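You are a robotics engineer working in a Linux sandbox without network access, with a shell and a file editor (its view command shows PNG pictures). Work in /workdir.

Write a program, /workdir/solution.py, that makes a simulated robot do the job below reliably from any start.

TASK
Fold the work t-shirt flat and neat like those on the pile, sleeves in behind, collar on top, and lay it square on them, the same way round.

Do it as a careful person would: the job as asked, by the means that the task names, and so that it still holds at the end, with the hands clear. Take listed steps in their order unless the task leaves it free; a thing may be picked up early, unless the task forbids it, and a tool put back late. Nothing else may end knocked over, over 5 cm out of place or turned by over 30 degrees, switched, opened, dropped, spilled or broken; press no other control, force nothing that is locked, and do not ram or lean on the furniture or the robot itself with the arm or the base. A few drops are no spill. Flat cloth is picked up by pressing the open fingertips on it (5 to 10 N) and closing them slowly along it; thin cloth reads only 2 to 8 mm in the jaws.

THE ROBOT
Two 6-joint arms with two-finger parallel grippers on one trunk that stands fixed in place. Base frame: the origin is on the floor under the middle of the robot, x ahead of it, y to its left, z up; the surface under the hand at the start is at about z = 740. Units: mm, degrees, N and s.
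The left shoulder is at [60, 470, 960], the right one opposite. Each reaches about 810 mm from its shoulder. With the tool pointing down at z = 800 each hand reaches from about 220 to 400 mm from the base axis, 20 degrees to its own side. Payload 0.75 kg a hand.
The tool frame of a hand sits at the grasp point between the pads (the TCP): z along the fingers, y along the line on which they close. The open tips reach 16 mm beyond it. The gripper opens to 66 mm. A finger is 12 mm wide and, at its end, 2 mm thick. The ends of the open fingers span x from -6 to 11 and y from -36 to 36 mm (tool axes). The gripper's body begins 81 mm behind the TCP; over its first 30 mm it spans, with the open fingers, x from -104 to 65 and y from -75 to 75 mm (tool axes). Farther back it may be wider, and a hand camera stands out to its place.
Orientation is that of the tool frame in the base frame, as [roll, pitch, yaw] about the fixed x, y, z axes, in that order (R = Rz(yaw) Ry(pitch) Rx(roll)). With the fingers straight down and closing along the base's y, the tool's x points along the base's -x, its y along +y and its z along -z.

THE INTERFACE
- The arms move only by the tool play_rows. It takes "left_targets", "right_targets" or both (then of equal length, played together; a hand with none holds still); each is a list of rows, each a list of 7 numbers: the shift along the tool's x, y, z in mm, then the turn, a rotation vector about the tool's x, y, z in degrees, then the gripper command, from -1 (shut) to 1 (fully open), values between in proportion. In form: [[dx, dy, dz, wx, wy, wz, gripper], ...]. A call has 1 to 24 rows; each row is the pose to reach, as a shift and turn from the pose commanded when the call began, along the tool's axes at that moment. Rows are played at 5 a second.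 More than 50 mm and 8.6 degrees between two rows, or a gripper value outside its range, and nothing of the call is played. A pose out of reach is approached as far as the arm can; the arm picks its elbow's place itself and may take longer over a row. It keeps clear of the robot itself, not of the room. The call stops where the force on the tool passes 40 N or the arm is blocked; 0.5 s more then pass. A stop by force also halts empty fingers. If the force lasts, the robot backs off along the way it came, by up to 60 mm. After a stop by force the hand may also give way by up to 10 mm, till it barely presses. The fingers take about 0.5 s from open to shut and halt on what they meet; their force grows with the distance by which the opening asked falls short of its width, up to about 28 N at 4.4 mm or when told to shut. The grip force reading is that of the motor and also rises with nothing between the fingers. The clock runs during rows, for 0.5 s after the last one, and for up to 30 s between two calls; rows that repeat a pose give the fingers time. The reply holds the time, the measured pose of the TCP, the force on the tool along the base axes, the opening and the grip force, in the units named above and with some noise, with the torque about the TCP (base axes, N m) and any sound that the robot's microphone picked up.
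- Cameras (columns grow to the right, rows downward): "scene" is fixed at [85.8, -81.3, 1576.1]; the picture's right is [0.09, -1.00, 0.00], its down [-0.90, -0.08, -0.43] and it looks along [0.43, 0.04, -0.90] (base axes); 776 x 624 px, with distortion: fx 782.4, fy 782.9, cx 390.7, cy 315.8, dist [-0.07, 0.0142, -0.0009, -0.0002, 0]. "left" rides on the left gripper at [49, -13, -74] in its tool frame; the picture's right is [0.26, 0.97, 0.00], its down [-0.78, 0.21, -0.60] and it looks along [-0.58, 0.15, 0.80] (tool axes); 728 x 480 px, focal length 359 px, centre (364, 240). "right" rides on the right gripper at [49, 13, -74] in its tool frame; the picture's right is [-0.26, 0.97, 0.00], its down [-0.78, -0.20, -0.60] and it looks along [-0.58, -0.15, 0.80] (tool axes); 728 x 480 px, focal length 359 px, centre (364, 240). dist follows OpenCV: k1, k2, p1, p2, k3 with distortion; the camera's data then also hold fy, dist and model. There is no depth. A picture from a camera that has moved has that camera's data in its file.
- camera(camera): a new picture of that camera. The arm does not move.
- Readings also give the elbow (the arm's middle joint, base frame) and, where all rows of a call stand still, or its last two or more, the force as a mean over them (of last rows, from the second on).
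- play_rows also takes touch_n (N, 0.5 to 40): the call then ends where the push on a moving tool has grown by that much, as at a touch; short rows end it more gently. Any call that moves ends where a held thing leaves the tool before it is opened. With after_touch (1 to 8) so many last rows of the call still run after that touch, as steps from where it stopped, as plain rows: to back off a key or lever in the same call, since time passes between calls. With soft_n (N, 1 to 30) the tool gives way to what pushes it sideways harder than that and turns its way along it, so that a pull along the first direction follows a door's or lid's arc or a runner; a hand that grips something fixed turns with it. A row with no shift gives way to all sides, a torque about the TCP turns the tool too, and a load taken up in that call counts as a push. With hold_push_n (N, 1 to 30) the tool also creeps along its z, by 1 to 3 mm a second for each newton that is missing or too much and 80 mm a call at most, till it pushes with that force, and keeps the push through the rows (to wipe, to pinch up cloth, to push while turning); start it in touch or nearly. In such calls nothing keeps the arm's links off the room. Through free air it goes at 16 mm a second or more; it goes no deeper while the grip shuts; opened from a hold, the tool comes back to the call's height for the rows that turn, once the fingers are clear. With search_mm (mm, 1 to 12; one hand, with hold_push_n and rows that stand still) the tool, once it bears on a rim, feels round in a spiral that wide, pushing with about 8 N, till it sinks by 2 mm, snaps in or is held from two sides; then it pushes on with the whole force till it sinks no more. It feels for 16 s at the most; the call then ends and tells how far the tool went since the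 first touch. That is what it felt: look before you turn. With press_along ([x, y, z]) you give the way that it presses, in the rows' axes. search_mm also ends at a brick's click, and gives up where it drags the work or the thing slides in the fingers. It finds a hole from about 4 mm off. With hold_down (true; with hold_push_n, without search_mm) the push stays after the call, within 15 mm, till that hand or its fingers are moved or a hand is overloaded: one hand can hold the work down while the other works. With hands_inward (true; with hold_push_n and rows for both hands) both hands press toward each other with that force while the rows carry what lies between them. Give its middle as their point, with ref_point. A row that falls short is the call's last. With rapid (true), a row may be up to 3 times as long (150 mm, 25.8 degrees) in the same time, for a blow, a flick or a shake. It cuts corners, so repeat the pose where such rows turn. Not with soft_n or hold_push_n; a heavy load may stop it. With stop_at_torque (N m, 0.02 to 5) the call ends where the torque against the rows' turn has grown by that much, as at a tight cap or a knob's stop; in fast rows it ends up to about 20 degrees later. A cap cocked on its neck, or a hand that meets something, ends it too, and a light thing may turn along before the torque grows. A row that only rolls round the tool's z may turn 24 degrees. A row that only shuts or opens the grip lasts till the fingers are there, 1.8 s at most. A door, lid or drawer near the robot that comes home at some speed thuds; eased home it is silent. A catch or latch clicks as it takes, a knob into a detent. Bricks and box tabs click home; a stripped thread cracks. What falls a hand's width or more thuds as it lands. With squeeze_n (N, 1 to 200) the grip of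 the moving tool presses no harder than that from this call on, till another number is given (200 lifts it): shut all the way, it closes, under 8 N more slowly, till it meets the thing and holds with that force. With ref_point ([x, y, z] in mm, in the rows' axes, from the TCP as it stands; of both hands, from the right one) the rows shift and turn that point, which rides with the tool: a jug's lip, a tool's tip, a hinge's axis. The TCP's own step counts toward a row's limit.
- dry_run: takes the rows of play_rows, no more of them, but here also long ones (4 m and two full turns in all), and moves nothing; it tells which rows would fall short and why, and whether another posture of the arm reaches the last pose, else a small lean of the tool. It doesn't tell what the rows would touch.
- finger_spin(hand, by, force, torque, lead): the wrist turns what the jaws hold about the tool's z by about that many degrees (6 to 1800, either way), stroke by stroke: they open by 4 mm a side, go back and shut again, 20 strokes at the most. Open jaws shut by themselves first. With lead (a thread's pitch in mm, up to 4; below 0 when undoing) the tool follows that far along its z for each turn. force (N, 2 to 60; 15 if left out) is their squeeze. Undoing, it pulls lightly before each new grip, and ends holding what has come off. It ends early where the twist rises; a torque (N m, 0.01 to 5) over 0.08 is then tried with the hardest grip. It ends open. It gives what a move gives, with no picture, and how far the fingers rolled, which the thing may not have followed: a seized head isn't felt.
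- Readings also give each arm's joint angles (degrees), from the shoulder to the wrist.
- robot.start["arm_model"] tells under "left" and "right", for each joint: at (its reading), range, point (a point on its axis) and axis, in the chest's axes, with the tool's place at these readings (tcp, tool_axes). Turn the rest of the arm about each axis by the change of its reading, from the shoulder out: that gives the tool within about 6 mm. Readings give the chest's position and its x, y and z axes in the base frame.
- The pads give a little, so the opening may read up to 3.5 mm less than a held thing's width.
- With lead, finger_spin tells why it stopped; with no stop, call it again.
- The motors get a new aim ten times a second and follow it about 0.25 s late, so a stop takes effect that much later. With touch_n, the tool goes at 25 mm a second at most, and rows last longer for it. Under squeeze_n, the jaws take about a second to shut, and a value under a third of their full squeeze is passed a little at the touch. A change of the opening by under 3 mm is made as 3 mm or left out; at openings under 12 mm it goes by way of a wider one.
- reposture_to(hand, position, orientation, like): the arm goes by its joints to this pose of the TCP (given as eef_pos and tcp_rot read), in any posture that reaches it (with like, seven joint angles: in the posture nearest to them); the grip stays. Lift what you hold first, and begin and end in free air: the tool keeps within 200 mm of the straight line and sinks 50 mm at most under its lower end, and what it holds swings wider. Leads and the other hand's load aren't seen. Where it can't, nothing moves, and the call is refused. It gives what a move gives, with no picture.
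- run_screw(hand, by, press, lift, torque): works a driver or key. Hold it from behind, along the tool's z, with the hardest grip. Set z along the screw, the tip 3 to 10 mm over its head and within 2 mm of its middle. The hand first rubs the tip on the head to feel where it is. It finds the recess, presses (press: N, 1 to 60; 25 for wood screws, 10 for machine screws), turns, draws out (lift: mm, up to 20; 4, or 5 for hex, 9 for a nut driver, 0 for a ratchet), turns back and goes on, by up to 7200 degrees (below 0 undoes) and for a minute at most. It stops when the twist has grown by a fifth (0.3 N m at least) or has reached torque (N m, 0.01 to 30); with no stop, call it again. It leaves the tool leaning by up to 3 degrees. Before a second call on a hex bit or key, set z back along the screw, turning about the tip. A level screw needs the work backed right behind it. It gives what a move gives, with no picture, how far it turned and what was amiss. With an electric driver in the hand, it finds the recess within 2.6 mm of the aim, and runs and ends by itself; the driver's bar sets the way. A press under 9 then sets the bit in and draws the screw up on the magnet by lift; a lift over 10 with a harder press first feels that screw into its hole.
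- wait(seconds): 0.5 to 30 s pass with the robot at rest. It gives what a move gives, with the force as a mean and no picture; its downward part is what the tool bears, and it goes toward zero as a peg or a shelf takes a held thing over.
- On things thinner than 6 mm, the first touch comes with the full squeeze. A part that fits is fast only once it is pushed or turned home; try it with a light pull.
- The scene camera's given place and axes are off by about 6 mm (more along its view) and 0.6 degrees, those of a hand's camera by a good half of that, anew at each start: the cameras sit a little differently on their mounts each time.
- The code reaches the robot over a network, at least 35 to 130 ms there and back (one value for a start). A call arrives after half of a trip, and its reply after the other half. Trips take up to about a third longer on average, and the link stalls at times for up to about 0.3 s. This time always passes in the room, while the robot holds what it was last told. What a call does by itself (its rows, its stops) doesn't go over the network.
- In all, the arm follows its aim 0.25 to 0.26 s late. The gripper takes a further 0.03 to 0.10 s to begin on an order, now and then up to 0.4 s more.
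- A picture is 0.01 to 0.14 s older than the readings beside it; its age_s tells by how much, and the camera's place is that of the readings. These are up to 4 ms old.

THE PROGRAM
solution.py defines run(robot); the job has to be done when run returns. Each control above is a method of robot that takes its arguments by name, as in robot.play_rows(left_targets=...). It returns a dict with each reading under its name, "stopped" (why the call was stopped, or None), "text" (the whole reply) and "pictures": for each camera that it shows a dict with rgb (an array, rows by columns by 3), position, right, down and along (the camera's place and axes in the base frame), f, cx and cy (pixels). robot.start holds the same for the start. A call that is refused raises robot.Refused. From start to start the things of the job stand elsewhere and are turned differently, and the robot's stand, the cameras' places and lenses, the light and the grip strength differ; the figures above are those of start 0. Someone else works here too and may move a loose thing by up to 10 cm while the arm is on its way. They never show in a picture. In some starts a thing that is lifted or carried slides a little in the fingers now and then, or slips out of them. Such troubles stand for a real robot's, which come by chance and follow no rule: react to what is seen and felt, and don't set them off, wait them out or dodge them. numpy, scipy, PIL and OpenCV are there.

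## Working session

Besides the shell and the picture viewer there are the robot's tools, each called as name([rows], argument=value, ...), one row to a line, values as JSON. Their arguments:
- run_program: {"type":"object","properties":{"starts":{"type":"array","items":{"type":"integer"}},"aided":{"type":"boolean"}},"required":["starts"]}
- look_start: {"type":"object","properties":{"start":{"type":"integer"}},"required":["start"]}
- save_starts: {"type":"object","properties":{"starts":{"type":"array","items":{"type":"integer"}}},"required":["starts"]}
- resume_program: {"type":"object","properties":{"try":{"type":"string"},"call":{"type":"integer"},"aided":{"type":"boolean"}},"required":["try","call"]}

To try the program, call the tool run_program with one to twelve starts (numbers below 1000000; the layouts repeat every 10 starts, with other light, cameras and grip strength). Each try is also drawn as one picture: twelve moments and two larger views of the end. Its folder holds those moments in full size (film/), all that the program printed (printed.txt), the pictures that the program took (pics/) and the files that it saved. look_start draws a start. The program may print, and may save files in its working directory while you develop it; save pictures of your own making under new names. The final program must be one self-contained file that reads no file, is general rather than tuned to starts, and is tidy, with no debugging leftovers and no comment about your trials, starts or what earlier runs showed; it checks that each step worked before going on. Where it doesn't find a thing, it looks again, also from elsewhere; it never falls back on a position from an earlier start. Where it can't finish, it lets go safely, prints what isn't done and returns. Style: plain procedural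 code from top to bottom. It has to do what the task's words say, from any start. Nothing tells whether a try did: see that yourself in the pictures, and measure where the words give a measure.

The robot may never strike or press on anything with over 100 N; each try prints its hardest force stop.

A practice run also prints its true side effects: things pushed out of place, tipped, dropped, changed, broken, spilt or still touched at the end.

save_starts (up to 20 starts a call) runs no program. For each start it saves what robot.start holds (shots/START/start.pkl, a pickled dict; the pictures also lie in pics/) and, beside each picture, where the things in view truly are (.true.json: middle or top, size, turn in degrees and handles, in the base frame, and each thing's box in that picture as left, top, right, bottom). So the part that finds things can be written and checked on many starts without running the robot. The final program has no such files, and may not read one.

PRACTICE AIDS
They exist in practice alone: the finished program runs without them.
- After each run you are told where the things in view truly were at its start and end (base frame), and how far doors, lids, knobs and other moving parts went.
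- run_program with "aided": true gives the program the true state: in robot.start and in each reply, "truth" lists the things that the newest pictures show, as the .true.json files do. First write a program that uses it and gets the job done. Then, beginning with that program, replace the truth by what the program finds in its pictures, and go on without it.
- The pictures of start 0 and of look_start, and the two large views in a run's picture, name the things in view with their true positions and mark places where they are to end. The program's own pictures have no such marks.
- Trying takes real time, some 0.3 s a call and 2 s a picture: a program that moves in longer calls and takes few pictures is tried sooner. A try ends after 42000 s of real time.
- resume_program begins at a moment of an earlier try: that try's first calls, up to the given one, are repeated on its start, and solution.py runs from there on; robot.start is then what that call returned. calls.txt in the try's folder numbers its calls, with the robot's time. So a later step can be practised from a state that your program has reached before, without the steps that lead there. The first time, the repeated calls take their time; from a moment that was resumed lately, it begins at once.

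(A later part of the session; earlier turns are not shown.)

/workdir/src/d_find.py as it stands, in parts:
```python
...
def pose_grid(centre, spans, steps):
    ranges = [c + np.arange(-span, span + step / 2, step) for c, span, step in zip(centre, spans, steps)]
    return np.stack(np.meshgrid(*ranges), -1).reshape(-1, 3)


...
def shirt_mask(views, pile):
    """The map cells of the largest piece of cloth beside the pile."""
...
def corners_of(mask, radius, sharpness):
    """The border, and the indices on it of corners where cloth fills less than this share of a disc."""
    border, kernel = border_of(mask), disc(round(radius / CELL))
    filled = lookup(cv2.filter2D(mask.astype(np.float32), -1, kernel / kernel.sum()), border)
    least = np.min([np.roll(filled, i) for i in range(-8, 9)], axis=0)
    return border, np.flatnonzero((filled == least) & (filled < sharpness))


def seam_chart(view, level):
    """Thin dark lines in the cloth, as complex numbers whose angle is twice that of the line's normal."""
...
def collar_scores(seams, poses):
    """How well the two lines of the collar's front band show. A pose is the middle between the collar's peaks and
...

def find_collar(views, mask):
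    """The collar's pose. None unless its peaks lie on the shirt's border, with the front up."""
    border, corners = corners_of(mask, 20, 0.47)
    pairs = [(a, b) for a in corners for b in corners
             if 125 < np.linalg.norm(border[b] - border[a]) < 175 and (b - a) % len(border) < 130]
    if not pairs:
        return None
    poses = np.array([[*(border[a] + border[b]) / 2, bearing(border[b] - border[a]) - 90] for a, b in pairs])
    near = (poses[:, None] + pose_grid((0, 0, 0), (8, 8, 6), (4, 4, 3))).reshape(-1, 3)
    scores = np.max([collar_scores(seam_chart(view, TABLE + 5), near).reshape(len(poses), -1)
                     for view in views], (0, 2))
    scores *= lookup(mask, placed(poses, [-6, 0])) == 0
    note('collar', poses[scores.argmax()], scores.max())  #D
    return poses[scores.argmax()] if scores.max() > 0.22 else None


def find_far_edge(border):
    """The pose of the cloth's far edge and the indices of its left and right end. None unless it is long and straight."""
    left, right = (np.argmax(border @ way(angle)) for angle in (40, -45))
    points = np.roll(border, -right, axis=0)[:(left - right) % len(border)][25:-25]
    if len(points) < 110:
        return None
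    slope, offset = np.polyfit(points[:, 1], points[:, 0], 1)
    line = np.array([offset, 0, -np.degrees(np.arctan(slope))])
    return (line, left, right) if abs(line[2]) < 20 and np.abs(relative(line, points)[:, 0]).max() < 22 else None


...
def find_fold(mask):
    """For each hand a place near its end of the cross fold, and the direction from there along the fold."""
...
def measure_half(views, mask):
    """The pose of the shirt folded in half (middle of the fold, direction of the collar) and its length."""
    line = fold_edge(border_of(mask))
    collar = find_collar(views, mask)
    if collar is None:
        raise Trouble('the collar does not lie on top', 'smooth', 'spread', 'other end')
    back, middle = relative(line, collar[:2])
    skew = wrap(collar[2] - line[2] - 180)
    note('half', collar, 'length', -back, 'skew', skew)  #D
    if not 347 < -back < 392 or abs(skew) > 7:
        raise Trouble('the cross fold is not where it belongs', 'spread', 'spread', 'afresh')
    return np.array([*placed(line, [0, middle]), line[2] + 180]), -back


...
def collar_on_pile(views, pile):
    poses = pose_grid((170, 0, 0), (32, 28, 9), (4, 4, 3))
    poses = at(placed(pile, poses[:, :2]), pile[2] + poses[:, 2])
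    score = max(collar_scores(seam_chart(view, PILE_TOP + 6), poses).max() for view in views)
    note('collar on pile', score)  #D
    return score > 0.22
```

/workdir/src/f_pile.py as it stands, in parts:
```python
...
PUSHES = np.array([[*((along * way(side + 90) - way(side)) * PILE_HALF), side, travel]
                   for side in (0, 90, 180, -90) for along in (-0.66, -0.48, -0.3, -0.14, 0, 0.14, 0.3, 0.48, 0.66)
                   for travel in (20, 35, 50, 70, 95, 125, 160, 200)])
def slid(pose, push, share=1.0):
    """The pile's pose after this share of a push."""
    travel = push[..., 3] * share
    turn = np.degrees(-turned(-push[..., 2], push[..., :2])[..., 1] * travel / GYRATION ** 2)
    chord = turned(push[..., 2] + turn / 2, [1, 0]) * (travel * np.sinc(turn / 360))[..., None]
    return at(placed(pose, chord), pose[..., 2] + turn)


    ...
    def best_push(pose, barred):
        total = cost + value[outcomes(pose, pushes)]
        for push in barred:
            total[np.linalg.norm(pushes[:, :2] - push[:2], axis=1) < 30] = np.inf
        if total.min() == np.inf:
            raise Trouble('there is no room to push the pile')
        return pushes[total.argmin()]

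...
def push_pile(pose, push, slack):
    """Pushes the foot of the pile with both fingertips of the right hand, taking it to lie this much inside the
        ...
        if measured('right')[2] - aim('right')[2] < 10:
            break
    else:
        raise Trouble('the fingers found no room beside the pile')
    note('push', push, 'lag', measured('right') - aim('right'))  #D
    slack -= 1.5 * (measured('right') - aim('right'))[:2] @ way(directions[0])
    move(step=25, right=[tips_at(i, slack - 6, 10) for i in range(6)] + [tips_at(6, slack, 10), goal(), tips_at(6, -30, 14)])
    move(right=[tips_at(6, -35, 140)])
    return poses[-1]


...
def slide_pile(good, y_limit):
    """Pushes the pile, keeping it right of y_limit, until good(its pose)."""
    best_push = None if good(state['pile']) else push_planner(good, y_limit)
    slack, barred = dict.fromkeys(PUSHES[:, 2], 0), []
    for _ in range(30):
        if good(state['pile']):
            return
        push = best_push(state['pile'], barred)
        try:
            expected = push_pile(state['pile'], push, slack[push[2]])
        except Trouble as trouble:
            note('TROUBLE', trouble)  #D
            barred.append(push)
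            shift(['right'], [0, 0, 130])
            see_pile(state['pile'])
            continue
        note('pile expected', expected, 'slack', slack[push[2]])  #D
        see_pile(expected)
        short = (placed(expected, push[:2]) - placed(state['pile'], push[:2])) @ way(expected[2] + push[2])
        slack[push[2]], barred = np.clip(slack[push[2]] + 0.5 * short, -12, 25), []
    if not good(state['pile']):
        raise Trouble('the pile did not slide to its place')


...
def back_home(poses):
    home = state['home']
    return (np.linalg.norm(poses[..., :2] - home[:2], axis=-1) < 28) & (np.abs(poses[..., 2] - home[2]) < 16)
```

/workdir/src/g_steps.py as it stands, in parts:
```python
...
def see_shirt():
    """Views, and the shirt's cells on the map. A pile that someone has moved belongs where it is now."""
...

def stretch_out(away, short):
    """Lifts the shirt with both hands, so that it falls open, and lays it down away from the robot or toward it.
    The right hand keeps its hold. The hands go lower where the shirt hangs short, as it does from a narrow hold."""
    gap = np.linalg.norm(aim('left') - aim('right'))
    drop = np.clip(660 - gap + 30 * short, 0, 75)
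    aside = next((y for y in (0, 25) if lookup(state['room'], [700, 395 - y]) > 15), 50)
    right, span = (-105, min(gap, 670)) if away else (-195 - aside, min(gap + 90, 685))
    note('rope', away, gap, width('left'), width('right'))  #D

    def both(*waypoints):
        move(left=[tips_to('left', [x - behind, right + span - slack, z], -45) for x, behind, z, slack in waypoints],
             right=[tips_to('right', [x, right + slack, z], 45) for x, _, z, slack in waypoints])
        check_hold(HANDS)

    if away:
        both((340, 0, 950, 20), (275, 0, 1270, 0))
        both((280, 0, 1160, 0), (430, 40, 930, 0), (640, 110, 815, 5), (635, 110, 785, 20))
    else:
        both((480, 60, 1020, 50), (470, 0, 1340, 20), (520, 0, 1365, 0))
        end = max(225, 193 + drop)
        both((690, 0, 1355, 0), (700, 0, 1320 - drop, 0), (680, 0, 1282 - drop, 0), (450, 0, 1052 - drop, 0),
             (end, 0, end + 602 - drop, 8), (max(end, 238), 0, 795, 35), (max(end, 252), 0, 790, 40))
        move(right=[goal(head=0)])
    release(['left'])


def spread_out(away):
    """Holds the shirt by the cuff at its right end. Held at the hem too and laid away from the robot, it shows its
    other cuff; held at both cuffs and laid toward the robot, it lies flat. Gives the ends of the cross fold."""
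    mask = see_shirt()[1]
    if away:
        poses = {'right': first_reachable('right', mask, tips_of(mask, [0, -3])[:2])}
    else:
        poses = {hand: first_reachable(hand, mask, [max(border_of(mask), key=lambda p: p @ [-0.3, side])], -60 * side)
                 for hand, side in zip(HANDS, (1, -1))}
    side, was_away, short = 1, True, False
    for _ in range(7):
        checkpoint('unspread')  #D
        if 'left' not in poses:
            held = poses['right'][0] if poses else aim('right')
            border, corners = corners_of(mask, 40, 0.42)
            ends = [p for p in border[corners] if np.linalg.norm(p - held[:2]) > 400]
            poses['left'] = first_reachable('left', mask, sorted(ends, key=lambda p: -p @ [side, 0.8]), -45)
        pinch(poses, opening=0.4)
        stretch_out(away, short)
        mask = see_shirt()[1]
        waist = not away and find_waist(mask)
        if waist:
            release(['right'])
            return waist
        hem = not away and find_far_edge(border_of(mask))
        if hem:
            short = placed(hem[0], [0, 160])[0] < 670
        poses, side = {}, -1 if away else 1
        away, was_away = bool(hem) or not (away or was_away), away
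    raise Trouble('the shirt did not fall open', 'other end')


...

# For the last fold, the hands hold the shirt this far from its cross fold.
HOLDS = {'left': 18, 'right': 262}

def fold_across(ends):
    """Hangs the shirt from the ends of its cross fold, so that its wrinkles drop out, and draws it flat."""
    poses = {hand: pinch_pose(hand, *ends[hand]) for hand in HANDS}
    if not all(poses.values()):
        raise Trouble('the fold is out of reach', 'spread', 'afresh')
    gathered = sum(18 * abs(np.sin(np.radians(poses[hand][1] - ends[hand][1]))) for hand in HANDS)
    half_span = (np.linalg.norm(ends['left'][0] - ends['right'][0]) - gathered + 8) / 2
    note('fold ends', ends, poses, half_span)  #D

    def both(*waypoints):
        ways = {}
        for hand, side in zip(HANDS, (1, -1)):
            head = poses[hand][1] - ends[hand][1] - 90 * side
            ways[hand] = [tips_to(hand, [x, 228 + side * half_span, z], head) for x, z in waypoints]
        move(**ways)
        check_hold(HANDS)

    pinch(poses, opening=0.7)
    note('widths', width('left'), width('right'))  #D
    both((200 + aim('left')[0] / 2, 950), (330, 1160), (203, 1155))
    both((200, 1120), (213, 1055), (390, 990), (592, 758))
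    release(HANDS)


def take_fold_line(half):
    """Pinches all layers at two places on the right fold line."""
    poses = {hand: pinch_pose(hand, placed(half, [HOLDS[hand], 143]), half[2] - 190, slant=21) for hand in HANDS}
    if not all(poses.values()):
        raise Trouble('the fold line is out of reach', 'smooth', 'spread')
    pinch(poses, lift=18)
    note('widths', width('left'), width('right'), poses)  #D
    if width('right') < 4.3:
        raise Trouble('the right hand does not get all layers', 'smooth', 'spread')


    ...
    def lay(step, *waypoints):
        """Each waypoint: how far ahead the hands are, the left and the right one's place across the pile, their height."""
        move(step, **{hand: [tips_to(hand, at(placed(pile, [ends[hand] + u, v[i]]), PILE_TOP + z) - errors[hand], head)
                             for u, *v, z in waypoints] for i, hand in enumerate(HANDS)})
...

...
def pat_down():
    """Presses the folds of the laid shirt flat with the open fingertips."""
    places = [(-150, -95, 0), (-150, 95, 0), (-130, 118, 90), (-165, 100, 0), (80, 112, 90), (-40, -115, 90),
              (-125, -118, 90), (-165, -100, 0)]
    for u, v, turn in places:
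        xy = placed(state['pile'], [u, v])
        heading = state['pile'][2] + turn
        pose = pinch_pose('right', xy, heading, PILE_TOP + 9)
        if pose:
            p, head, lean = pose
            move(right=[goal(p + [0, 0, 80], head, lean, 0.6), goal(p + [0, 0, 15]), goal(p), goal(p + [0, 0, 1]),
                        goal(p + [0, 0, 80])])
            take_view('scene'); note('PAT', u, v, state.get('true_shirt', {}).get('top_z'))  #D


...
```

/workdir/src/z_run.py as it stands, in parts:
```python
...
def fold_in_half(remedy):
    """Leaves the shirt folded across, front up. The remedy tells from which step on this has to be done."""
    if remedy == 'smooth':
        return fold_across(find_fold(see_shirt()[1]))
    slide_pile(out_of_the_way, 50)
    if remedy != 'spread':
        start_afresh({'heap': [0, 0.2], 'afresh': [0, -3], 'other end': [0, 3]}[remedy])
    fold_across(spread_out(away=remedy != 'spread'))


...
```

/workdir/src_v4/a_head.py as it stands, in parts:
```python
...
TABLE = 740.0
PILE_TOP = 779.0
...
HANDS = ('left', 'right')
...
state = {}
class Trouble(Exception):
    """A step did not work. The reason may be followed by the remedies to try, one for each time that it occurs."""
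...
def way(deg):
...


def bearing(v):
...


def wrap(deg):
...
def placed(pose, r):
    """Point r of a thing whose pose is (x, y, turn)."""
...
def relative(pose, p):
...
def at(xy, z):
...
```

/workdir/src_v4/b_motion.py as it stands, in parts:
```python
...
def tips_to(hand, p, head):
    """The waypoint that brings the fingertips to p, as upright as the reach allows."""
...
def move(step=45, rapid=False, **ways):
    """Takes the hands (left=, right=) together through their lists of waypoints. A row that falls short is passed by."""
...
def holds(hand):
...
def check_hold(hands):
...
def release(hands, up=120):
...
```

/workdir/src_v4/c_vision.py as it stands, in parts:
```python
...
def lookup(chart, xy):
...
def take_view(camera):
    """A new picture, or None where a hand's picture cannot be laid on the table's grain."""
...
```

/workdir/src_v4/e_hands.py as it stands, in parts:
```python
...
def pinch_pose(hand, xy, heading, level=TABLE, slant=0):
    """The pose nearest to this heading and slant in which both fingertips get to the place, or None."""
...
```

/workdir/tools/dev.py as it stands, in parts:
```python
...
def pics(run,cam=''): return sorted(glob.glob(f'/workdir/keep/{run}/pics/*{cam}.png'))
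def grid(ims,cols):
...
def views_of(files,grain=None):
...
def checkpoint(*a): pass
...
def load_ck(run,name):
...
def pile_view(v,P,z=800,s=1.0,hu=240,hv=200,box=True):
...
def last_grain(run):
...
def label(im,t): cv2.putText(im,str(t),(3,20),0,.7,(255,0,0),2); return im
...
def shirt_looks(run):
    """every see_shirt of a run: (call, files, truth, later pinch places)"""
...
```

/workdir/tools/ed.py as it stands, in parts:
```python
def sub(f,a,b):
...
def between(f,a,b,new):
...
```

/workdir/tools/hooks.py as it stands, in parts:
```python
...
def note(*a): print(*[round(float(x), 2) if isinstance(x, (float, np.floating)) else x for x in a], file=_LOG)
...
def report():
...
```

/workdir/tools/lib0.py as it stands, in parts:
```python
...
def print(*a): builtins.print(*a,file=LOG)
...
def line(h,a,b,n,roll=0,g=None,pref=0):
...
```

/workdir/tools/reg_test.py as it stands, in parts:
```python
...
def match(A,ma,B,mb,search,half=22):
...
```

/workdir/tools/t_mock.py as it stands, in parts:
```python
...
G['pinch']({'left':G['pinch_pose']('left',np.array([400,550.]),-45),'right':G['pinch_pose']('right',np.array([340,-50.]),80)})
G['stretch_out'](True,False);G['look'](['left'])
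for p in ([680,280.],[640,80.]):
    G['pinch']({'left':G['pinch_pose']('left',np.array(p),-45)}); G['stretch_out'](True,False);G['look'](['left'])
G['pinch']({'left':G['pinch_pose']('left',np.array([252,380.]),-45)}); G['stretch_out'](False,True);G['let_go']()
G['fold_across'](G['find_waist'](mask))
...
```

View /workdir/runs/057_start99/film.png

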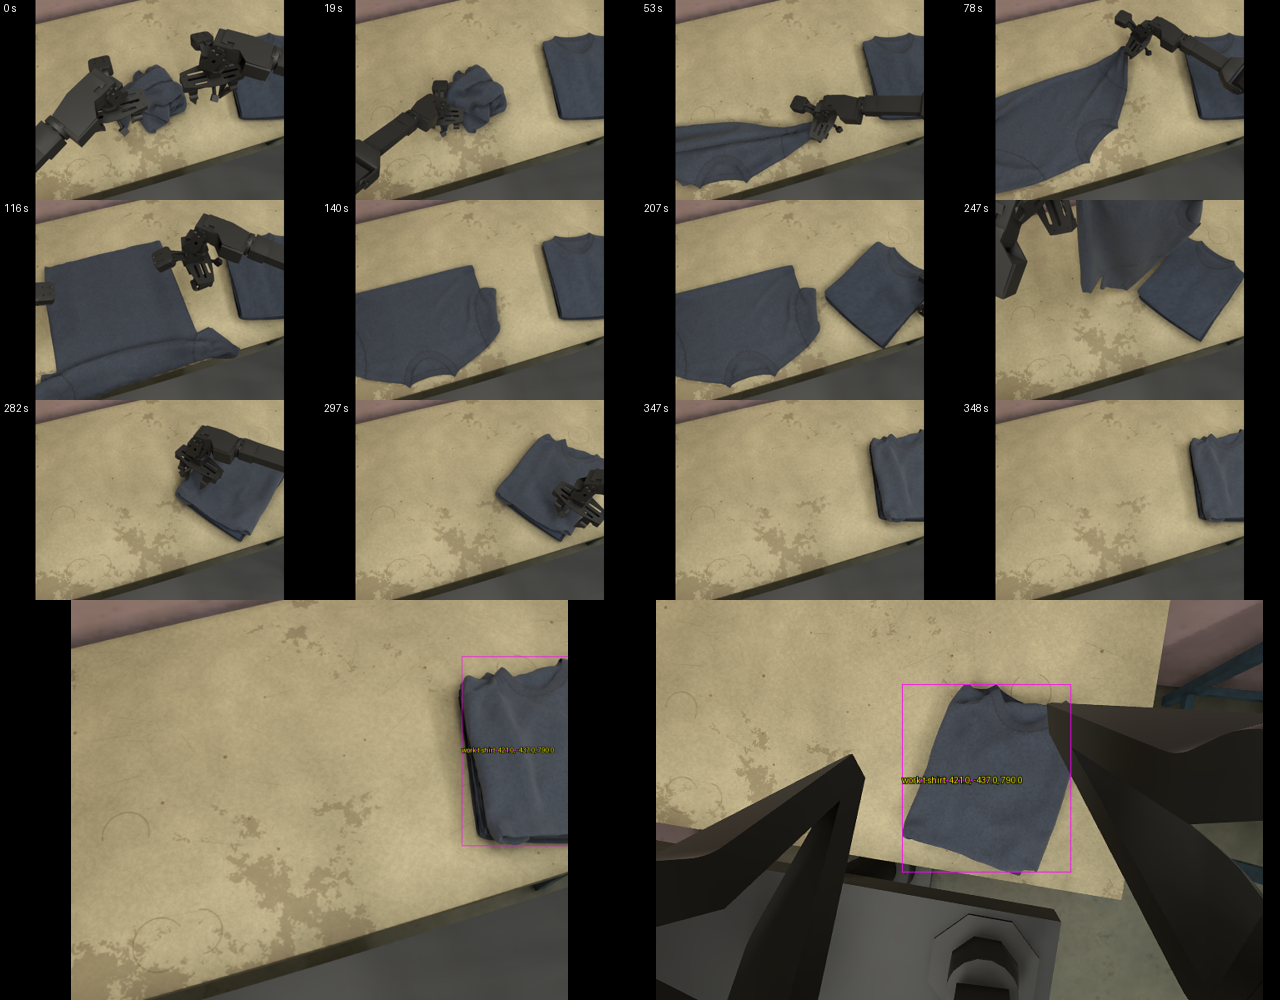

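```bash
cd /workdir && cat > tools/corner.py <<'E'
# corner.py runs : scene views of the packet before the first pat and after the last
exec(open('/workdir/tools/dev.py').read())
ims=[]
for run in sys.argv[1:]:
    h=load_ck(run,'hang'); s=load_ck(run,'seen'); L=[l.split() for l in open(f'/workdir/runs/{run}/log.txt') if re.match(r' #\d+ picture',l)]
    F=pics(run)[-len(L):]; idx=[i for i,l in enumerate(L) if h<int(l[0][1:])<=s and l[2]=='scene']
    for i in (idx[2],idx[5]):
        v=views_of([F[i]],state['grain'])[0]; ims.append(label(pile_view(v,state['pile'],795,s=.85)[230:],run[9:]))
grid(ims,4)
E
python3 tools/corner.py 057_start98 057_start97 057_start99 057_start95 056_start87 057_start100 057_start94 057_start103; grep -hE "^collar" runs/05[567]*/log.txt | awk '{printf "%s%s ", $2=="on"?"P":"", $NF}'
```

```text
0.31 0.37 0.37 0.37 P0.38 0.42 0.36 0.37 P0.32 0.4 0.0 0.34 0.32 P0.37 0.43 0.41 0.39 0.38 P0.29 0.38 0.37 P0.38 0.43 0.43 P0.32 0.39 0.39 P0.29 0.37 0.35 P0.27 0.4 0.4 P0.34 0.29 0.3 P0.33 0.34 0.33 P0.35 0.33 0.12 0.14 0.34 0.34 P0.4 0.32 0.32 P0.31 0.39 0.4 P0.28 0.38 0.38 P0.32 0.39 0.4 P0.35 0.43 0.42 P0.37 0.41 0.43 P0.33 0.36 0.37 P0.33 
```

View /workdir/pics/m.png

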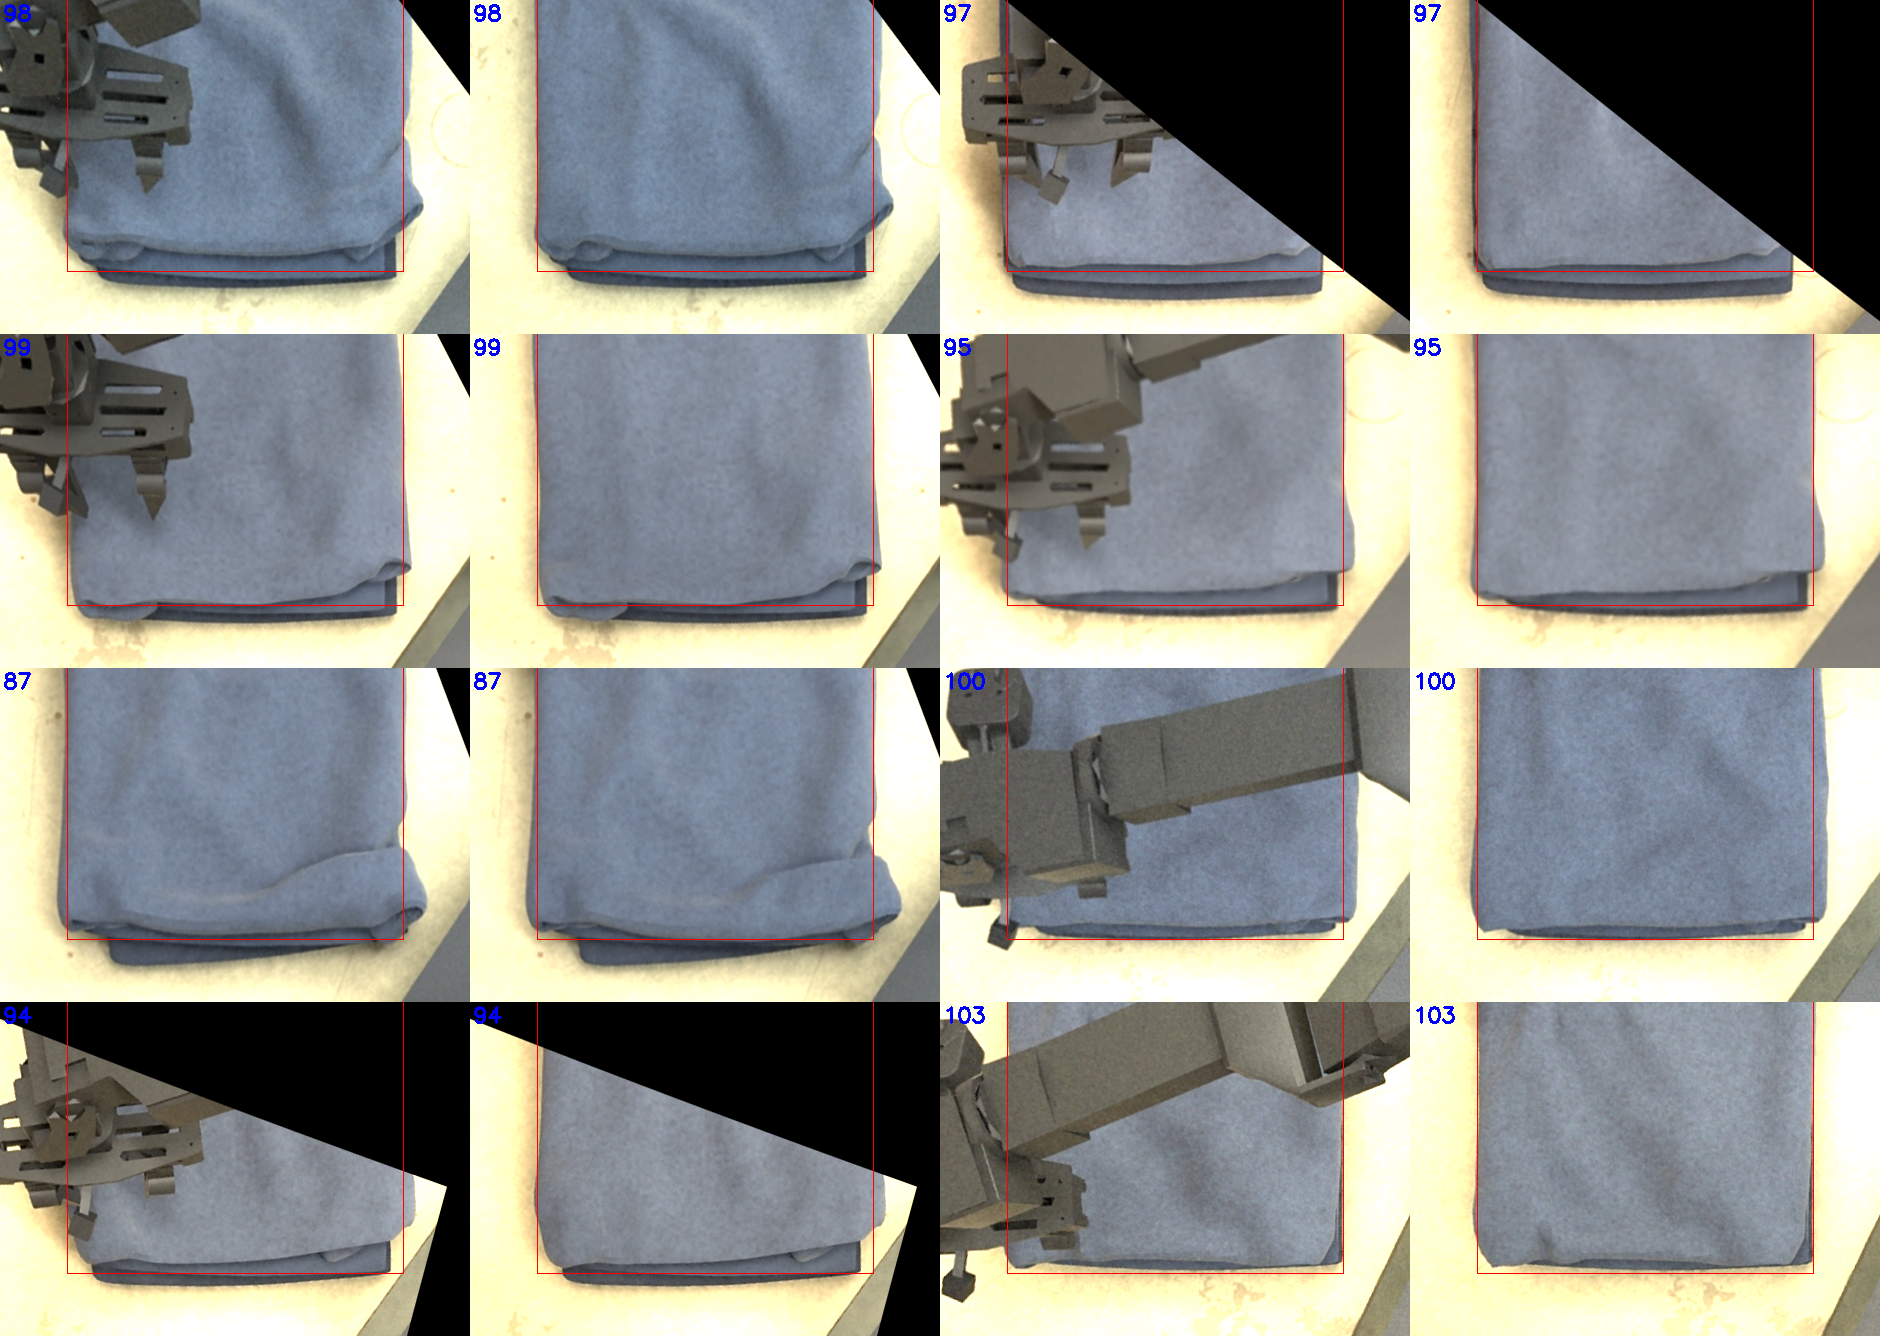

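```bash
cd /workdir && cat > tools/pats.py <<'E'
exec(open('/workdir/tools/dev.py').read())
for f in sorted(glob.glob(f'/workdir/runs/{sys.argv[1]}*/log.txt')):
    t=open(f).read()
    if 'CHECKPOINT hang' not in t: continue
    a,b=t.split('CHECKPOINT hang')[:2]; b=b.split('VERDICT')[0]
    P=np.array(re.findall(r'-?\d+\.?\d*',[l for l in a.split('\n') if 'TRUE pile' in l][-1]),float)[3:]
    o=[]
    for l in b.split('\n'):
        if 'TRUE shirt' in l:
            c=relative(P,np.array(eval(l.split('corners')[1]))); rr=c[np.argmin(c@[1,1])]; rl=c[np.argmin(c@[1,-1])]
            o.append(f"{rr[1]:.0f}/{rl[1]:.0f}/{l.split('corners')[0].split()[-1][:3]}")
    print(f.split('/')[-2][9:],*o)
E
python3 tools/pats.py 057
```

```text
100 -143/133/828 -149/133/821 -149/133/815 -149/133/815 -149/133/815 -149/133/815 -149/133/814 -151/133/812 -152/133/811 -152/133/811 -152/133/811
102 -139/132/824 -142/130/823 -142/132/817 -142/132/816 -142/133/816 -142/133/815 -142/133/815 -142/133/815 -143/133/815 -143/133/815 -143/133/815
103 -121/129/826 -125/129/826 -125/128/816 -125/129/815 -125/126/815 -125/126/815 -126/126/815 -129/126/814 -129/126/814 -129/126/814 -129/126/814
94 -151/130/829 -153/130/829 -153/128/823 -153/131/819 -153/130/819 -153/130/819 -154/130/819 -152/130/817 -153/130/817 -153/130/817 -153/130/817
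95 -153/134/823 -155/134/821 -155/134/821 -155/134/821 -155/134/821 -155/134/821 -155/134/817 -155/134/814 -155/134/814 -155/134/814 -155/134/814
96 -134/142/824 -138/142/824 -138/137/820 -138/138/816 -138/145/818 -138/145/818 -138/145/818 -139/145/818 -139/145/818 -139/145/818 -139/145/818
97 -118/129/824 -123/129/818 -129/129/818 -129/121/818 -129/120/818 -129/120/818 -129/120/818 -132/120/815 -132/120/816 -132/120/816 -132/120/816
98 -164/126/831 -164/126/823 -164/128/823 -164/137/823 -164/127/823 -164/127/823 -164/127/824 -168/127/823 -168/127/822 -168/127/822 -168/127/822
99 -152/122/824 -155/122/821 -155/123/821 -155/124/821 -155/125/821 -155/125/821 -156/124/820 -156/124/818 -157/124/819 -157/124/819 -157/124/819
```

```bash
cd /workdir && python3 - <<'E'
exec(open('/workdir/tools/ed.py').read())
# drop rule
sub('g_steps.py','def stretch_out(away, short):','def stretch_out(away, lower):')
sub('g_steps.py',"    drop = np.clip(660 - gap + 30 * short, 0, 75)\n","    drop = np.clip(np.interp(gap, [590, 635], [55, 0]) + lower, 0, 80)\n")
sub('g_steps.py',"side, was_away, short = 1, True, False","side, was_away, lower = 1, True, 0 if away else -55")
sub('g_steps.py',"stretch_out(away, short)","stretch_out(away, lower)")
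sub('g_steps.py',"""        if hem:
            short = placed(hem[0], [0, 160])[0] < 670
""","""        if not away:
            lower = 30 if hem and placed(hem[0], [0, 160])[0] < 660 and lower >= 0 else 0
""")
# collar
between('d_find.py',"def find_collar(views, mask):","def find_far_edge",'''def find_collar(views, mask, heading):
    """The pose of the collar, whose peaks must lie on the shirt's border and point about this way, front up."""
    border, corners = corners_of(mask, 20, 0.47)
    poses = np.reshape([[*(border[a] + border[b]) / 2, bearing(border[b] - border[a]) - 90]
                        for a in corners for b in corners
                        if 125 < np.linalg.norm(border[b] - border[a]) < 175 and (b - a) % len(border) < 130], (-1, 3))
    poses = poses[(np.abs(wrap(poses[:, 2] - heading)) < 15) & (lookup(mask, placed(poses, [-6, 0])) == 0)]
    if not len(poses):
        raise Trouble('the collar does not lie free', 'spread', 'spread', 'afresh')
    near = (poses[:, None] + pose_grid((0, 0, 0), (8, 8, 6), (4, 4, 3))).reshape(-1, 3)
    scores = np.max([collar_scores(seam_chart(view, TABLE + 5), near).reshape(len(poses), -1)
                     for view in views], (0, 2))
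    note('collar', poses[scores.argmax()], scores.max())  #D
    if scores.max() < 0.2:
        raise Trouble('the front of the collar does not show', 'spread', 'other end')
    return poses[scores.argmax()]


''')
sub('d_find.py',"""    collar = find_collar(views, mask)
    if collar is None:
        raise Trouble('the collar does not lie on top', 'smooth', 'spread', 'other end')
""","""    collar = find_collar(views, mask, line[2] + 180)
""")
sub('d_find.py',"return score > 0.22","return score > 0.2")
# holds
between('g_steps.py',"# For the last fold, the hands","def fold_across","")
sub('g_steps.py','''def take_fold_line(half):
    """Pinches all layers at two places on the right fold line."""
    poses = {hand: pinch_pose(hand, placed(half, [HOLDS[hand], 143]),''','''def take_fold_line(half, holds):
    """Pinches all layers on the right fold line, this far from the cross fold."""
    poses = {hand: pinch_pose(hand, placed(half, [holds[hand], 143]),''')
sub('g_steps.py',"""    take_fold_line(half)
    ends = {'left': HOLDS['left'] - length / 2, 'right': HOLDS['right'] - length / 2 + 5}
""","""    holds = {'left': 18, 'right': max(262, length - 104)}
    take_fold_line(half, holds)
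    ends = {'left': holds['left'] - length / 2 - 1, 'right': holds['right'] - length / 2 + 7}
""")
sub('g_steps.py',"holds[","grips[");sub('g_steps.py',"half, holds)","half, grips)");sub('g_steps.py',"    holds = {","    grips = {")
between('g_steps.py',"    places = [(-150","    for u, v, turn in places",'''    places = [(-150, -95, 0), (-150, 95, 0), (-130, 118, 90), (80, 112, 90), (-40, -115, 90), (-125, -118, 90)]
''')
# pile twist
sub('f_pile.py',"slack, barred = dict.fromkeys(PUSHES[:, 2], 0), []","slack, twist, barred = Counter(), Counter(), []")
sub('f_pile.py',"""        push = best_push(state['pile'], barred)
        try:
            expected = push_pile(state['pile'], push, slack[push[2]])
""","""        push = best_push(state['pile'], barred)
        side, expected = push[2], slid(state['pile'], push)
        try:
            push_pile(state['pile'] + [0, 0, twist[side]], push, slack[side])
""")
sub('f_pile.py',"""        short = (placed(expected, push[:2]) - placed(state['pile'], push[:2])) @ way(expected[2] + push[2])
        slack[push[2]], barred = np.clip(slack[push[2]] + 0.5 * short, -12, 25), []
""","""        short = (placed(expected, push[:2]) - placed(state['pile'], push[:2])) @ way(expected[2] + side)
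        slack[side] = np.clip(slack[side] + 0.5 * short, -12, 25)
        twist[side] = np.clip(twist[side] + 0.6 * (expected[2] - state['pile'][2]), -7, 7)
        barred = []
""")
sub('f_pile.py',"""    pile's outline. Gives the pose that the pile should then have.\"\"\"""","""    pile's outline.\"\"\"""")
sub('f_pile.py',"    return poses[-1]\n","")
sub('f_pile.py','until good(its pose)."""','until good(its pose). What a push misses by, the next one\n    on that side makes up for."""')
sub('f_pile.py',"axis=-1) < 28) &","axis=-1) < 26) &")
E
sed -n '/^# -* folding/,/^def pat_down/p' src/g_steps.py
```

```text
# ---------------------------------------------------------------- folding

def fold_across(ends):
    """Hangs the shirt from the ends of its cross fold, so that its wrinkles drop out, and draws it flat."""
    poses = {hand: pinch_pose(hand, *ends[hand]) for hand in HANDS}
    if not all(poses.values()):
        raise Trouble('the fold is out of reach', 'spread', 'afresh')
    gathered = sum(18 * abs(np.sin(np.radians(poses[hand][1] - ends[hand][1]))) for hand in HANDS)
    half_span = (np.linalg.norm(ends['left'][0] - ends['right'][0]) - gathered + 8) / 2
    note('fold ends', ends, poses, half_span)  #D

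    def both(*waypoints):
        ways = {}
        for hand, side in zip(HANDS, (1, -1)):
            head = poses[hand][1] - ends[hand][1] - 90 * side
            ways[hand] = [tips_to(hand, [x, 228 + side * half_span, z], head) for x, z in waypoints]
        move(**ways)
        check_hold(HANDS)

    pinch(poses, opening=0.7)
    note('widths', width('left'), width('right'))  #D
    both((200 + aim('left')[0] / 2, 950), (330, 1160), (203, 1155))
    both((200, 1120), (213, 1055), (390, 990), (592, 758))
    release(HANDS)


def take_fold_line(half, grips):
    """Pinches all layers on the right fold line, this far from the cross fold."""
    poses = {hand: pinch_pose(hand, placed(half, [grips[hand], 143]), half[2] - 190, slant=21) for hand in HANDS}
    if not all(poses.values()):
        raise Trouble('the fold line is out of reach', 'smooth', 'spread')
    pinch(poses, lift=18)
    note('widths', width('left'), width('right'), poses)  #D
    if width('right') < 4.3:
        raise Trouble('the right hand does not get all layers', 'smooth', 'spread')


def fold_onto_pile(half, length):
    """Lifts the half-folded shirt along its right fold line, so that this side hangs behind, carries it over the
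    pile and lays it down in a U, which turns the left side under."""
    pile = state['pile']
    head = pile[2] + 170
    for v, z in ((70, 1010), (125, 960)):
        move(rapid=z > 1000, **{hand: [goal(at(placed(pile, [u, v]), z), head, 0), goal()]
                                for hand, u in zip(HANDS, (-170, 110))})
    errors = {hand: (reading_error(hand)[0] + measured(hand) - aim(hand)) * [1, 1, 0] for hand in HANDS}
    move(rapid=True, left=[goal([480, 200, 1050], 0, 0)], right=[goal([400, -250, 1050], 30, 0)])

    grips = {'left': 18, 'right': max(262, length - 104)}
    take_fold_line(half, grips)
    ends = {'left': grips['left'] - length / 2 - 1, 'right': grips['right'] - length / 2 + 7}
    half_span = (ends['right'] - ends['left']) / 2
    middle = (aim('left') + aim('right'))[:2] / 2
    shift(HANDS, [0, 0, 60])
    swing = [(0, middle + [0, 60], 1000), (20, (450, 130), 1200), (55, (480, 60), 1270), (90, (500, -50), 1280)]
    move(**{hand: [goal(at(centre + side * half_span * way(turn), z), turn - 10, 21 * way(-10))
                   for turn, centre, z in swing] for hand, side in zip(HANDS, (1, -1))})
    check_hold(HANDS)

    def lay(step, *waypoints):
        """Each waypoint: how far ahead the hands are, the left and the right one's place across the pile, their height."""
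        move(step, **{hand: [tips_to(hand, at(placed(pile, [ends[hand] + u, v[i]]), PILE_TOP + z) - errors[hand], head)
                             for u, *v, z in waypoints] for i, hand in enumerate(HANDS)})
        check_hold(HANDS)

    state['covered'] = True
    lay(45, (18, 141, 118, 490), (18, 138, 113, 485))
    checkpoint('hang')  #D
    lay(35, (18, 38, 8, 450), (18, -60, -92, 362), (18, -106, -144, 316), (18, -109, -144, 269))
    lay(30, (16, -90, -114, 240), (10, 5, -8, 135), (4, 104, 98, 32), (3, 131, 124, 14))
    release(HANDS)


def pat_down():
```

```bash
cd /workdir && python3 - <<'E'
exec(open('/workdir/tools/ed.py').read())
between('g_steps.py',"    def lay(step, *waypoints):","    release(HANDS)\n\n\ndef pat_down",'''    def lay(step, *waypoints):
        """Each waypoint: how far ahead the hands are, then for each its place across the pile and its height."""
        ways = {hand: [] for hand in HANDS}
        for ahead, *places in waypoints:
            along = np.sqrt(half_span ** 2 - np.sum(np.subtract(*places) ** 2) / 4)
            for hand, side, (v, z) in zip(HANDS, (-1, 1), places):
                xy = placed(pile, [ends['left'] + ahead + (1 + side) * along, v])
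                ways[hand].append(tips_to(hand, at(xy, PILE_TOP + z) - errors[hand], head))
        move(step, **ways)
        check_hold(HANDS)

    state['covered'] = True
    globals().get('TRIALS', id)(lay)  #D
    lay(45, (9, (149, 490), (128, 490)))
    checkpoint('hang')  #D
    state['robot'].wait(seconds=1); state['n'] += 1
    lay(25, (9, (46, 450), (18, 450)), (9, (-52, 362), (-82, 362)), (9, (-104, 310), (-141, 310)), (9, (-107, 263), (-141, 263)))
    lay(30, (8, (-88, 236), (-112, 236)), (5, (3, 135), (-12, 135)), (2, (102, 32), (94, 32)), (2, (129, 14), (120, 14)))
''')
sub('z_run.py',"""    if remedy == 'smooth':
        return fold_across(find_fold(see_shirt()[1]))
    slide_pile(out_of_the_way, 50)
""","""    slide_pile(out_of_the_way, 50)
    if remedy == 'smooth':
        return fold_across(find_fold(see_shirt()[1]))
""")
E
cat > exp_lay.py <<'E'
ATTEMPTS = 2
BACK = [(8, (-88, 236), (-112, 236)), (5, (3, 135), (-12, 135)), (2, (102, 32), (94, 32)), (2, (129, 14), (120, 14))]
VARIANTS = {
 'B': [(-16, (130, 466), (128, 490)), (-16, (22, 426), (18, 450)), (-16, (-62, 352), (-70, 376)), (-12, (-104, 308), (-126, 326)), (-6, (-106, 290), (-141, 302)), (4, (-107, 263), (-141, 263))],
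 'C': [(9, (170, 490), (150, 490)), (9, (150, 440), (125, 440)), (9, (50, 335), (15, 335)), (9, (-133, 325), (-188, 325)), (9, (-128, 290), (-175, 290)), (9, (-110, 263), (-143, 263))],
 'D': [(-16, (160, 466), (150, 490)), (-16, (140, 426), (125, 450)), (-16, (45, 332), (25, 356)), (-16, (-133, 322), (-172, 346)), (-6, (-128, 288), (-172, 300)), (4, (-110, 263), (-143, 263))],
 'E': [(-40, (110, 445), (128, 495)), (-40, (0, 405), (18, 455)), (-40, (-62, 350), (-50, 400)), (-32, (-104, 306), (-106, 346)), (-16, (-106, 286), (-141, 308)), (2, (-107, 263), (-141, 263))],
}
def TRIALS(lay):
    names = list(VARIANTS); k = state['n'] % len(names)
    for name in names[k:] + names[:k]:
        path = VARIANTS[name]
        try:
            lay(45, path[0]); state['robot'].wait(seconds=1); state['n'] += 1
            lay(25, *path[1:]); lay(30, *BACK)
            take_view('scene'); note('VARIANT', name, state['n']); report()
            lay(45, (2, (-20, 170), (-40, 170)), (2, (-40, 490), (-50, 490)))
        except Trouble as t:
            note('TROUBLE in variant', name, t)
def put_pile_back(): pass
def pat_down(): pass
_check = check_result
def check_result():
    take_view('scene'); note('VARIANT', 'A', state['n']); report()
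    with suppress(Trouble): _check()
_run = run
def run(robot):
    try:
        _run(robot)
    except Exception:
        note(_tb.format_exc())
E
grep -n "def wait\|def camera\|def play_rows" tools/mock.py; sed -i "s/(True,False)/(True,0)/g; s/(False,True)/(False,30)/" tools/t_mock.py; sed -i 's/^\(\s*\)def camera/\1def wait(s,seconds): pass\n&/' tools/mock.py; python3 tools/mk.py exp_lay.py && python3 tools/t_mock.py 050_start49 2>&1 | tail -60 | cut -c1-100; cat > tools/t_half.py <<'E'
exec(open('/workdir/tools/dev.py').read())
for run in sys.argv[1:]:
    g=last_grain(run); load_ck(run,'unspread'); pile=state['pile']
    for n,F,t,P in shirt_looks(run)[4:]:
        V=views_of(F,g)
        try: print(run,n,measure_half(V,shirt_mask(V,pile)))
        except Trouble as e: print(run,n,e)
E
python3 tools/t_half.py 057_start101 057_start96 056_start92 057_start103
```

```text
15:    def play_rows(s,rapid=False,**k):
23:    def camera(s,camera):
 #103 t157.8 r [320  58 730 -10  21  -4] err [ 0  0 26] F [0 0 0] w 66.0 20
pinch left miss [ 0.  -0.   1.7]
pinch right miss [0.  0.  1.1]
 #104 t160.1 l [576  58 729 -13  26  -6] err [ 0  0 27] F [0 0 0] w 6 20
 #104 t160.1 r [322  58 730 -10  21  -4] err [ 0  0 26] F [0 0 0] w 6 20
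 #105 t160.8 l [576  58 747 -13  26  -6] err [0 0 9] F [0 0 0] w 6 20
 #105 t160.8 r [322  58 748 -10  21  -4] err [0 0 8] F [0 0 0] w 6 20
widths 6 6 {'left': (array([574.9,  58.6, 754.3]), np.float64(-13.0), array([26.3, -6.1])), 'right':
 #106 t161.7 l [576  58 807 -13  26  -6] err [0 0 0] F [0 0 0] w 6 20
 #106 t161.7 r [322  58 808 -10  21  -4] err [0 0 0] F [0 0 0] w 6 20
 #107 t166.6 l [ 500   82 1280   80   51  -30] err [0 0 0] F [0 0 0] w 6 20
 #107 t166.6 r [ 500 -182 1280   80   47   13] err [0 0 0] F [0 0 0] w 6 20
 #108 t168.5 l [ 407  -57 1232  114   32  -49] err [0 0 0] F [0 0 0] w 6 20
 #108 t168.5 r [ 563 -277 1284  114   47   18] err [0 0 0] F [0 0 0] w 6 20
 #110 t172.6 l [ 255 -213 1052   97   14  -49] err [0 0 0] F [0 0 0] w 6 20
 #110 t172.6 r [ 376 -461 1058  114    0    0] err [0 0 0] F [0 0 0] w 6 20
 #111 t175.9 l [450 -87 808 114  14 -20] err [0 0 0] F [0 0 0] w 6 20
 #111 t175.9 r [ 594 -317  809  114    0    0] err [0 0 0] F [0 0 0] w 6 20
VARIANT E 111
 #112 t179.0 l [ 308 -173 1271  102   30  -76] err [0 0 0] F [0 0 0] w 6 20
 #112 t179.0 r [ 447 -413 1284  114   23    3] err [0 0 0] F [0 0 0] w 6 20
 #113 t180.3 l [ 436  -65 1251  114   39  -56] err [0 0 0] F [0 0 0] w 6 20
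 #113 t180.3 r [ 578 -300 1279  114   48   16] err [0 0 0] F [0 0 0] w 6 20
 #115 t184.4 l [ 256 -214 1052   97   14  -50] err [0 0 0] F [0 0 0] w 6 20
 #115 t184.4 r [ 378 -463 1058  114    0    0] err [0 0 0] F [0 0 0] w 6 20
 #116 t187.7 l [450 -87 808 114  14 -20] err [0 0 0] F [0 0 0] w 6 20
 #116 t187.7 r [ 594 -317  809  114    0    0] err [0 0 0] F [0 0 0] w 6 20
VARIANT B 116
 #117 t190.8 l [ 308 -173 1271  102   30  -76] err [0 0 0] F [0 0 0] w 6 20
 #117 t190.8 r [ 447 -413 1284  114   23    3] err [0 0 0] F [0 0 0] w 6 20
 #118 t192.3 l [ 482  -63 1272  114   50  -63] err [0 0 0] F [0 0 0] w 6 20
 #118 t192.3 r [ 610 -309 1278  114   53   15] err [0 0 0] F [0 0 0] w 6 20
 #120 t197.2 l [ 256 -220 1052   97   14  -51] err [0 0 0] F [0 0 0] w 6 20
 #120 t197.2 r [ 379 -468 1058  114    0    0] err [0 0 0] F [0 0 0] w 6 20
 #121 t200.5 l [450 -87 808 114  14 -20] err [0 0 0] F [0 0 0] w 6 20
 #121 t200.5 r [ 594 -317  809  114    0    0] err [0 0 0] F [0 0 0] w 6 20
VARIANT C 121
 #122 t203.6 l [ 308 -173 1271  102   30  -76] err [0 0 0] F [0 0 0] w 6 20
 #122 t203.6 r [ 447 -413 1284  114   23    3] err [0 0 0] F [0 0 0] w 6 20
 #123 t205.1 l [ 460  -49 1251  114   42  -54] err [0 0 0] F [0 0 0] w 6 20
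 #123 t205.1 r [ 596 -288 1278  114   51   17] err [0 0 0] F [0 0 0] w 6 20
 #125 t209.6 l [ 253 -216 1052   97   14  -50] err [0 0 0] F [0 0 0] w 6 20
 #125 t209.6 r [ 376 -464 1058  114    0    0] err [0 0 0] F [0 0 0] w 6 20
 #126 t212.9 l [450 -87 808 114  14 -20] err [0 0 0] F [0 0 0] w 6 20
 #126 t212.9 r [ 594 -317  809  114    0    0] err [0 0 0] F [0 0 0] w 6 20
VARIANT D 126
 #127 t216.0 l [ 308 -173 1271  102   30  -76] err [0 0 0] F [0 0 0] w 6 20
 #127 t216.0 r [ 447 -413 1284  114   23    3] err [0 0 0] F [0 0 0] w 6 20
 #128 t217.5 l [ 465  -75 1272  114   47  -63] err [0 0 0] F [0 0 0] w 6 20
 #128 t217.5 r [ 592 -321 1279  114   49   14] err [0 0 0] F [0 0 0] w 6 20
CHECKPOINT hang 128
 #130 t221.4 l [ 259 -218 1052   97   15  -51] err [0 0 0] F [0 0 0] w 6 20
 #130 t221.4 r [ 380 -467 1058  114    0    0] err [0 0 0] F [0 0 0] w 6 20
 #131 t224.7 l [450 -87 808 114  14 -20] err [0 0 0] F [0 0 0] w 6 20
 #131 t224.7 r [ 594 -317  809  114    0    0] err [0 0 0] F [0 0 0] w 6 20
 #132 t226.4 l [450 -87 928 114  18 -25] err [0 0 0] F [0 0 0] w 66.0 20
 #132 t226.4 r [ 594 -317  929  114    0    0] err [0 0 0] F [0 0 0] w 66.0 20
 #133 t230.7 l [ 380  260 1320  135   33  -22] err [0 0 0] F [0 0 0] w 66.0 20
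 #133 t230.7 r [ 400 -420 1330 -160   38    6] err [0 0 0] F [0 0 0] w 66.0 20

057_start101 88 ('the cross fold is not where it belongs', 'spread', 'spread', 'afresh')
057_start101 98 ('the cross fold is not where it belongs', 'spread', 'spread', 'afresh')
057_start101 119 ('the cross fold is not where it belongs', 'spread', 'spread', 'afresh')
057_start101 137 ('the collar does not lie free', 'spread', 'spread', 'afresh')
057_start101 147 ('the collar does not lie free', 'spread', 'spread', 'afresh')
057_start101 164 ('the collar does not lie free', 'spread', 'spread', 'afresh')
057_start96 78 (array([618.9, 214.3, 180.2]), np.float64(348.858079944951))
057_start96 104 (array([618.9, 213.3, 180.2]), np.float64(348.9011365162823))
056_start92 86 ('the shirt is not folded straight across', 'spread', 'afresh')
056_start92 103 ('the shirt is not folded straight across', 'spread', 'afresh')
056_start92 121 ('the collar does not lie free', 'spread', 'spread', 'afresh')
056_start92 139 (array([588.7, 224.5, 180.4]), np.float64(352.75140411612733))
056_start92 175 (array([588.7, 224.7, 180.4]), np.float64(352.68717721639626))
057_start103 77 ('the collar does not lie free', 'spread', 'spread', 'afresh')
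057_start103 95 (array([602.1, 201.4, 179.3]), np.float64(371.09873749573455))
057_start103 141 (array([602.1, 201.2, 179.3]), np.float64(371.1010135537538))
```

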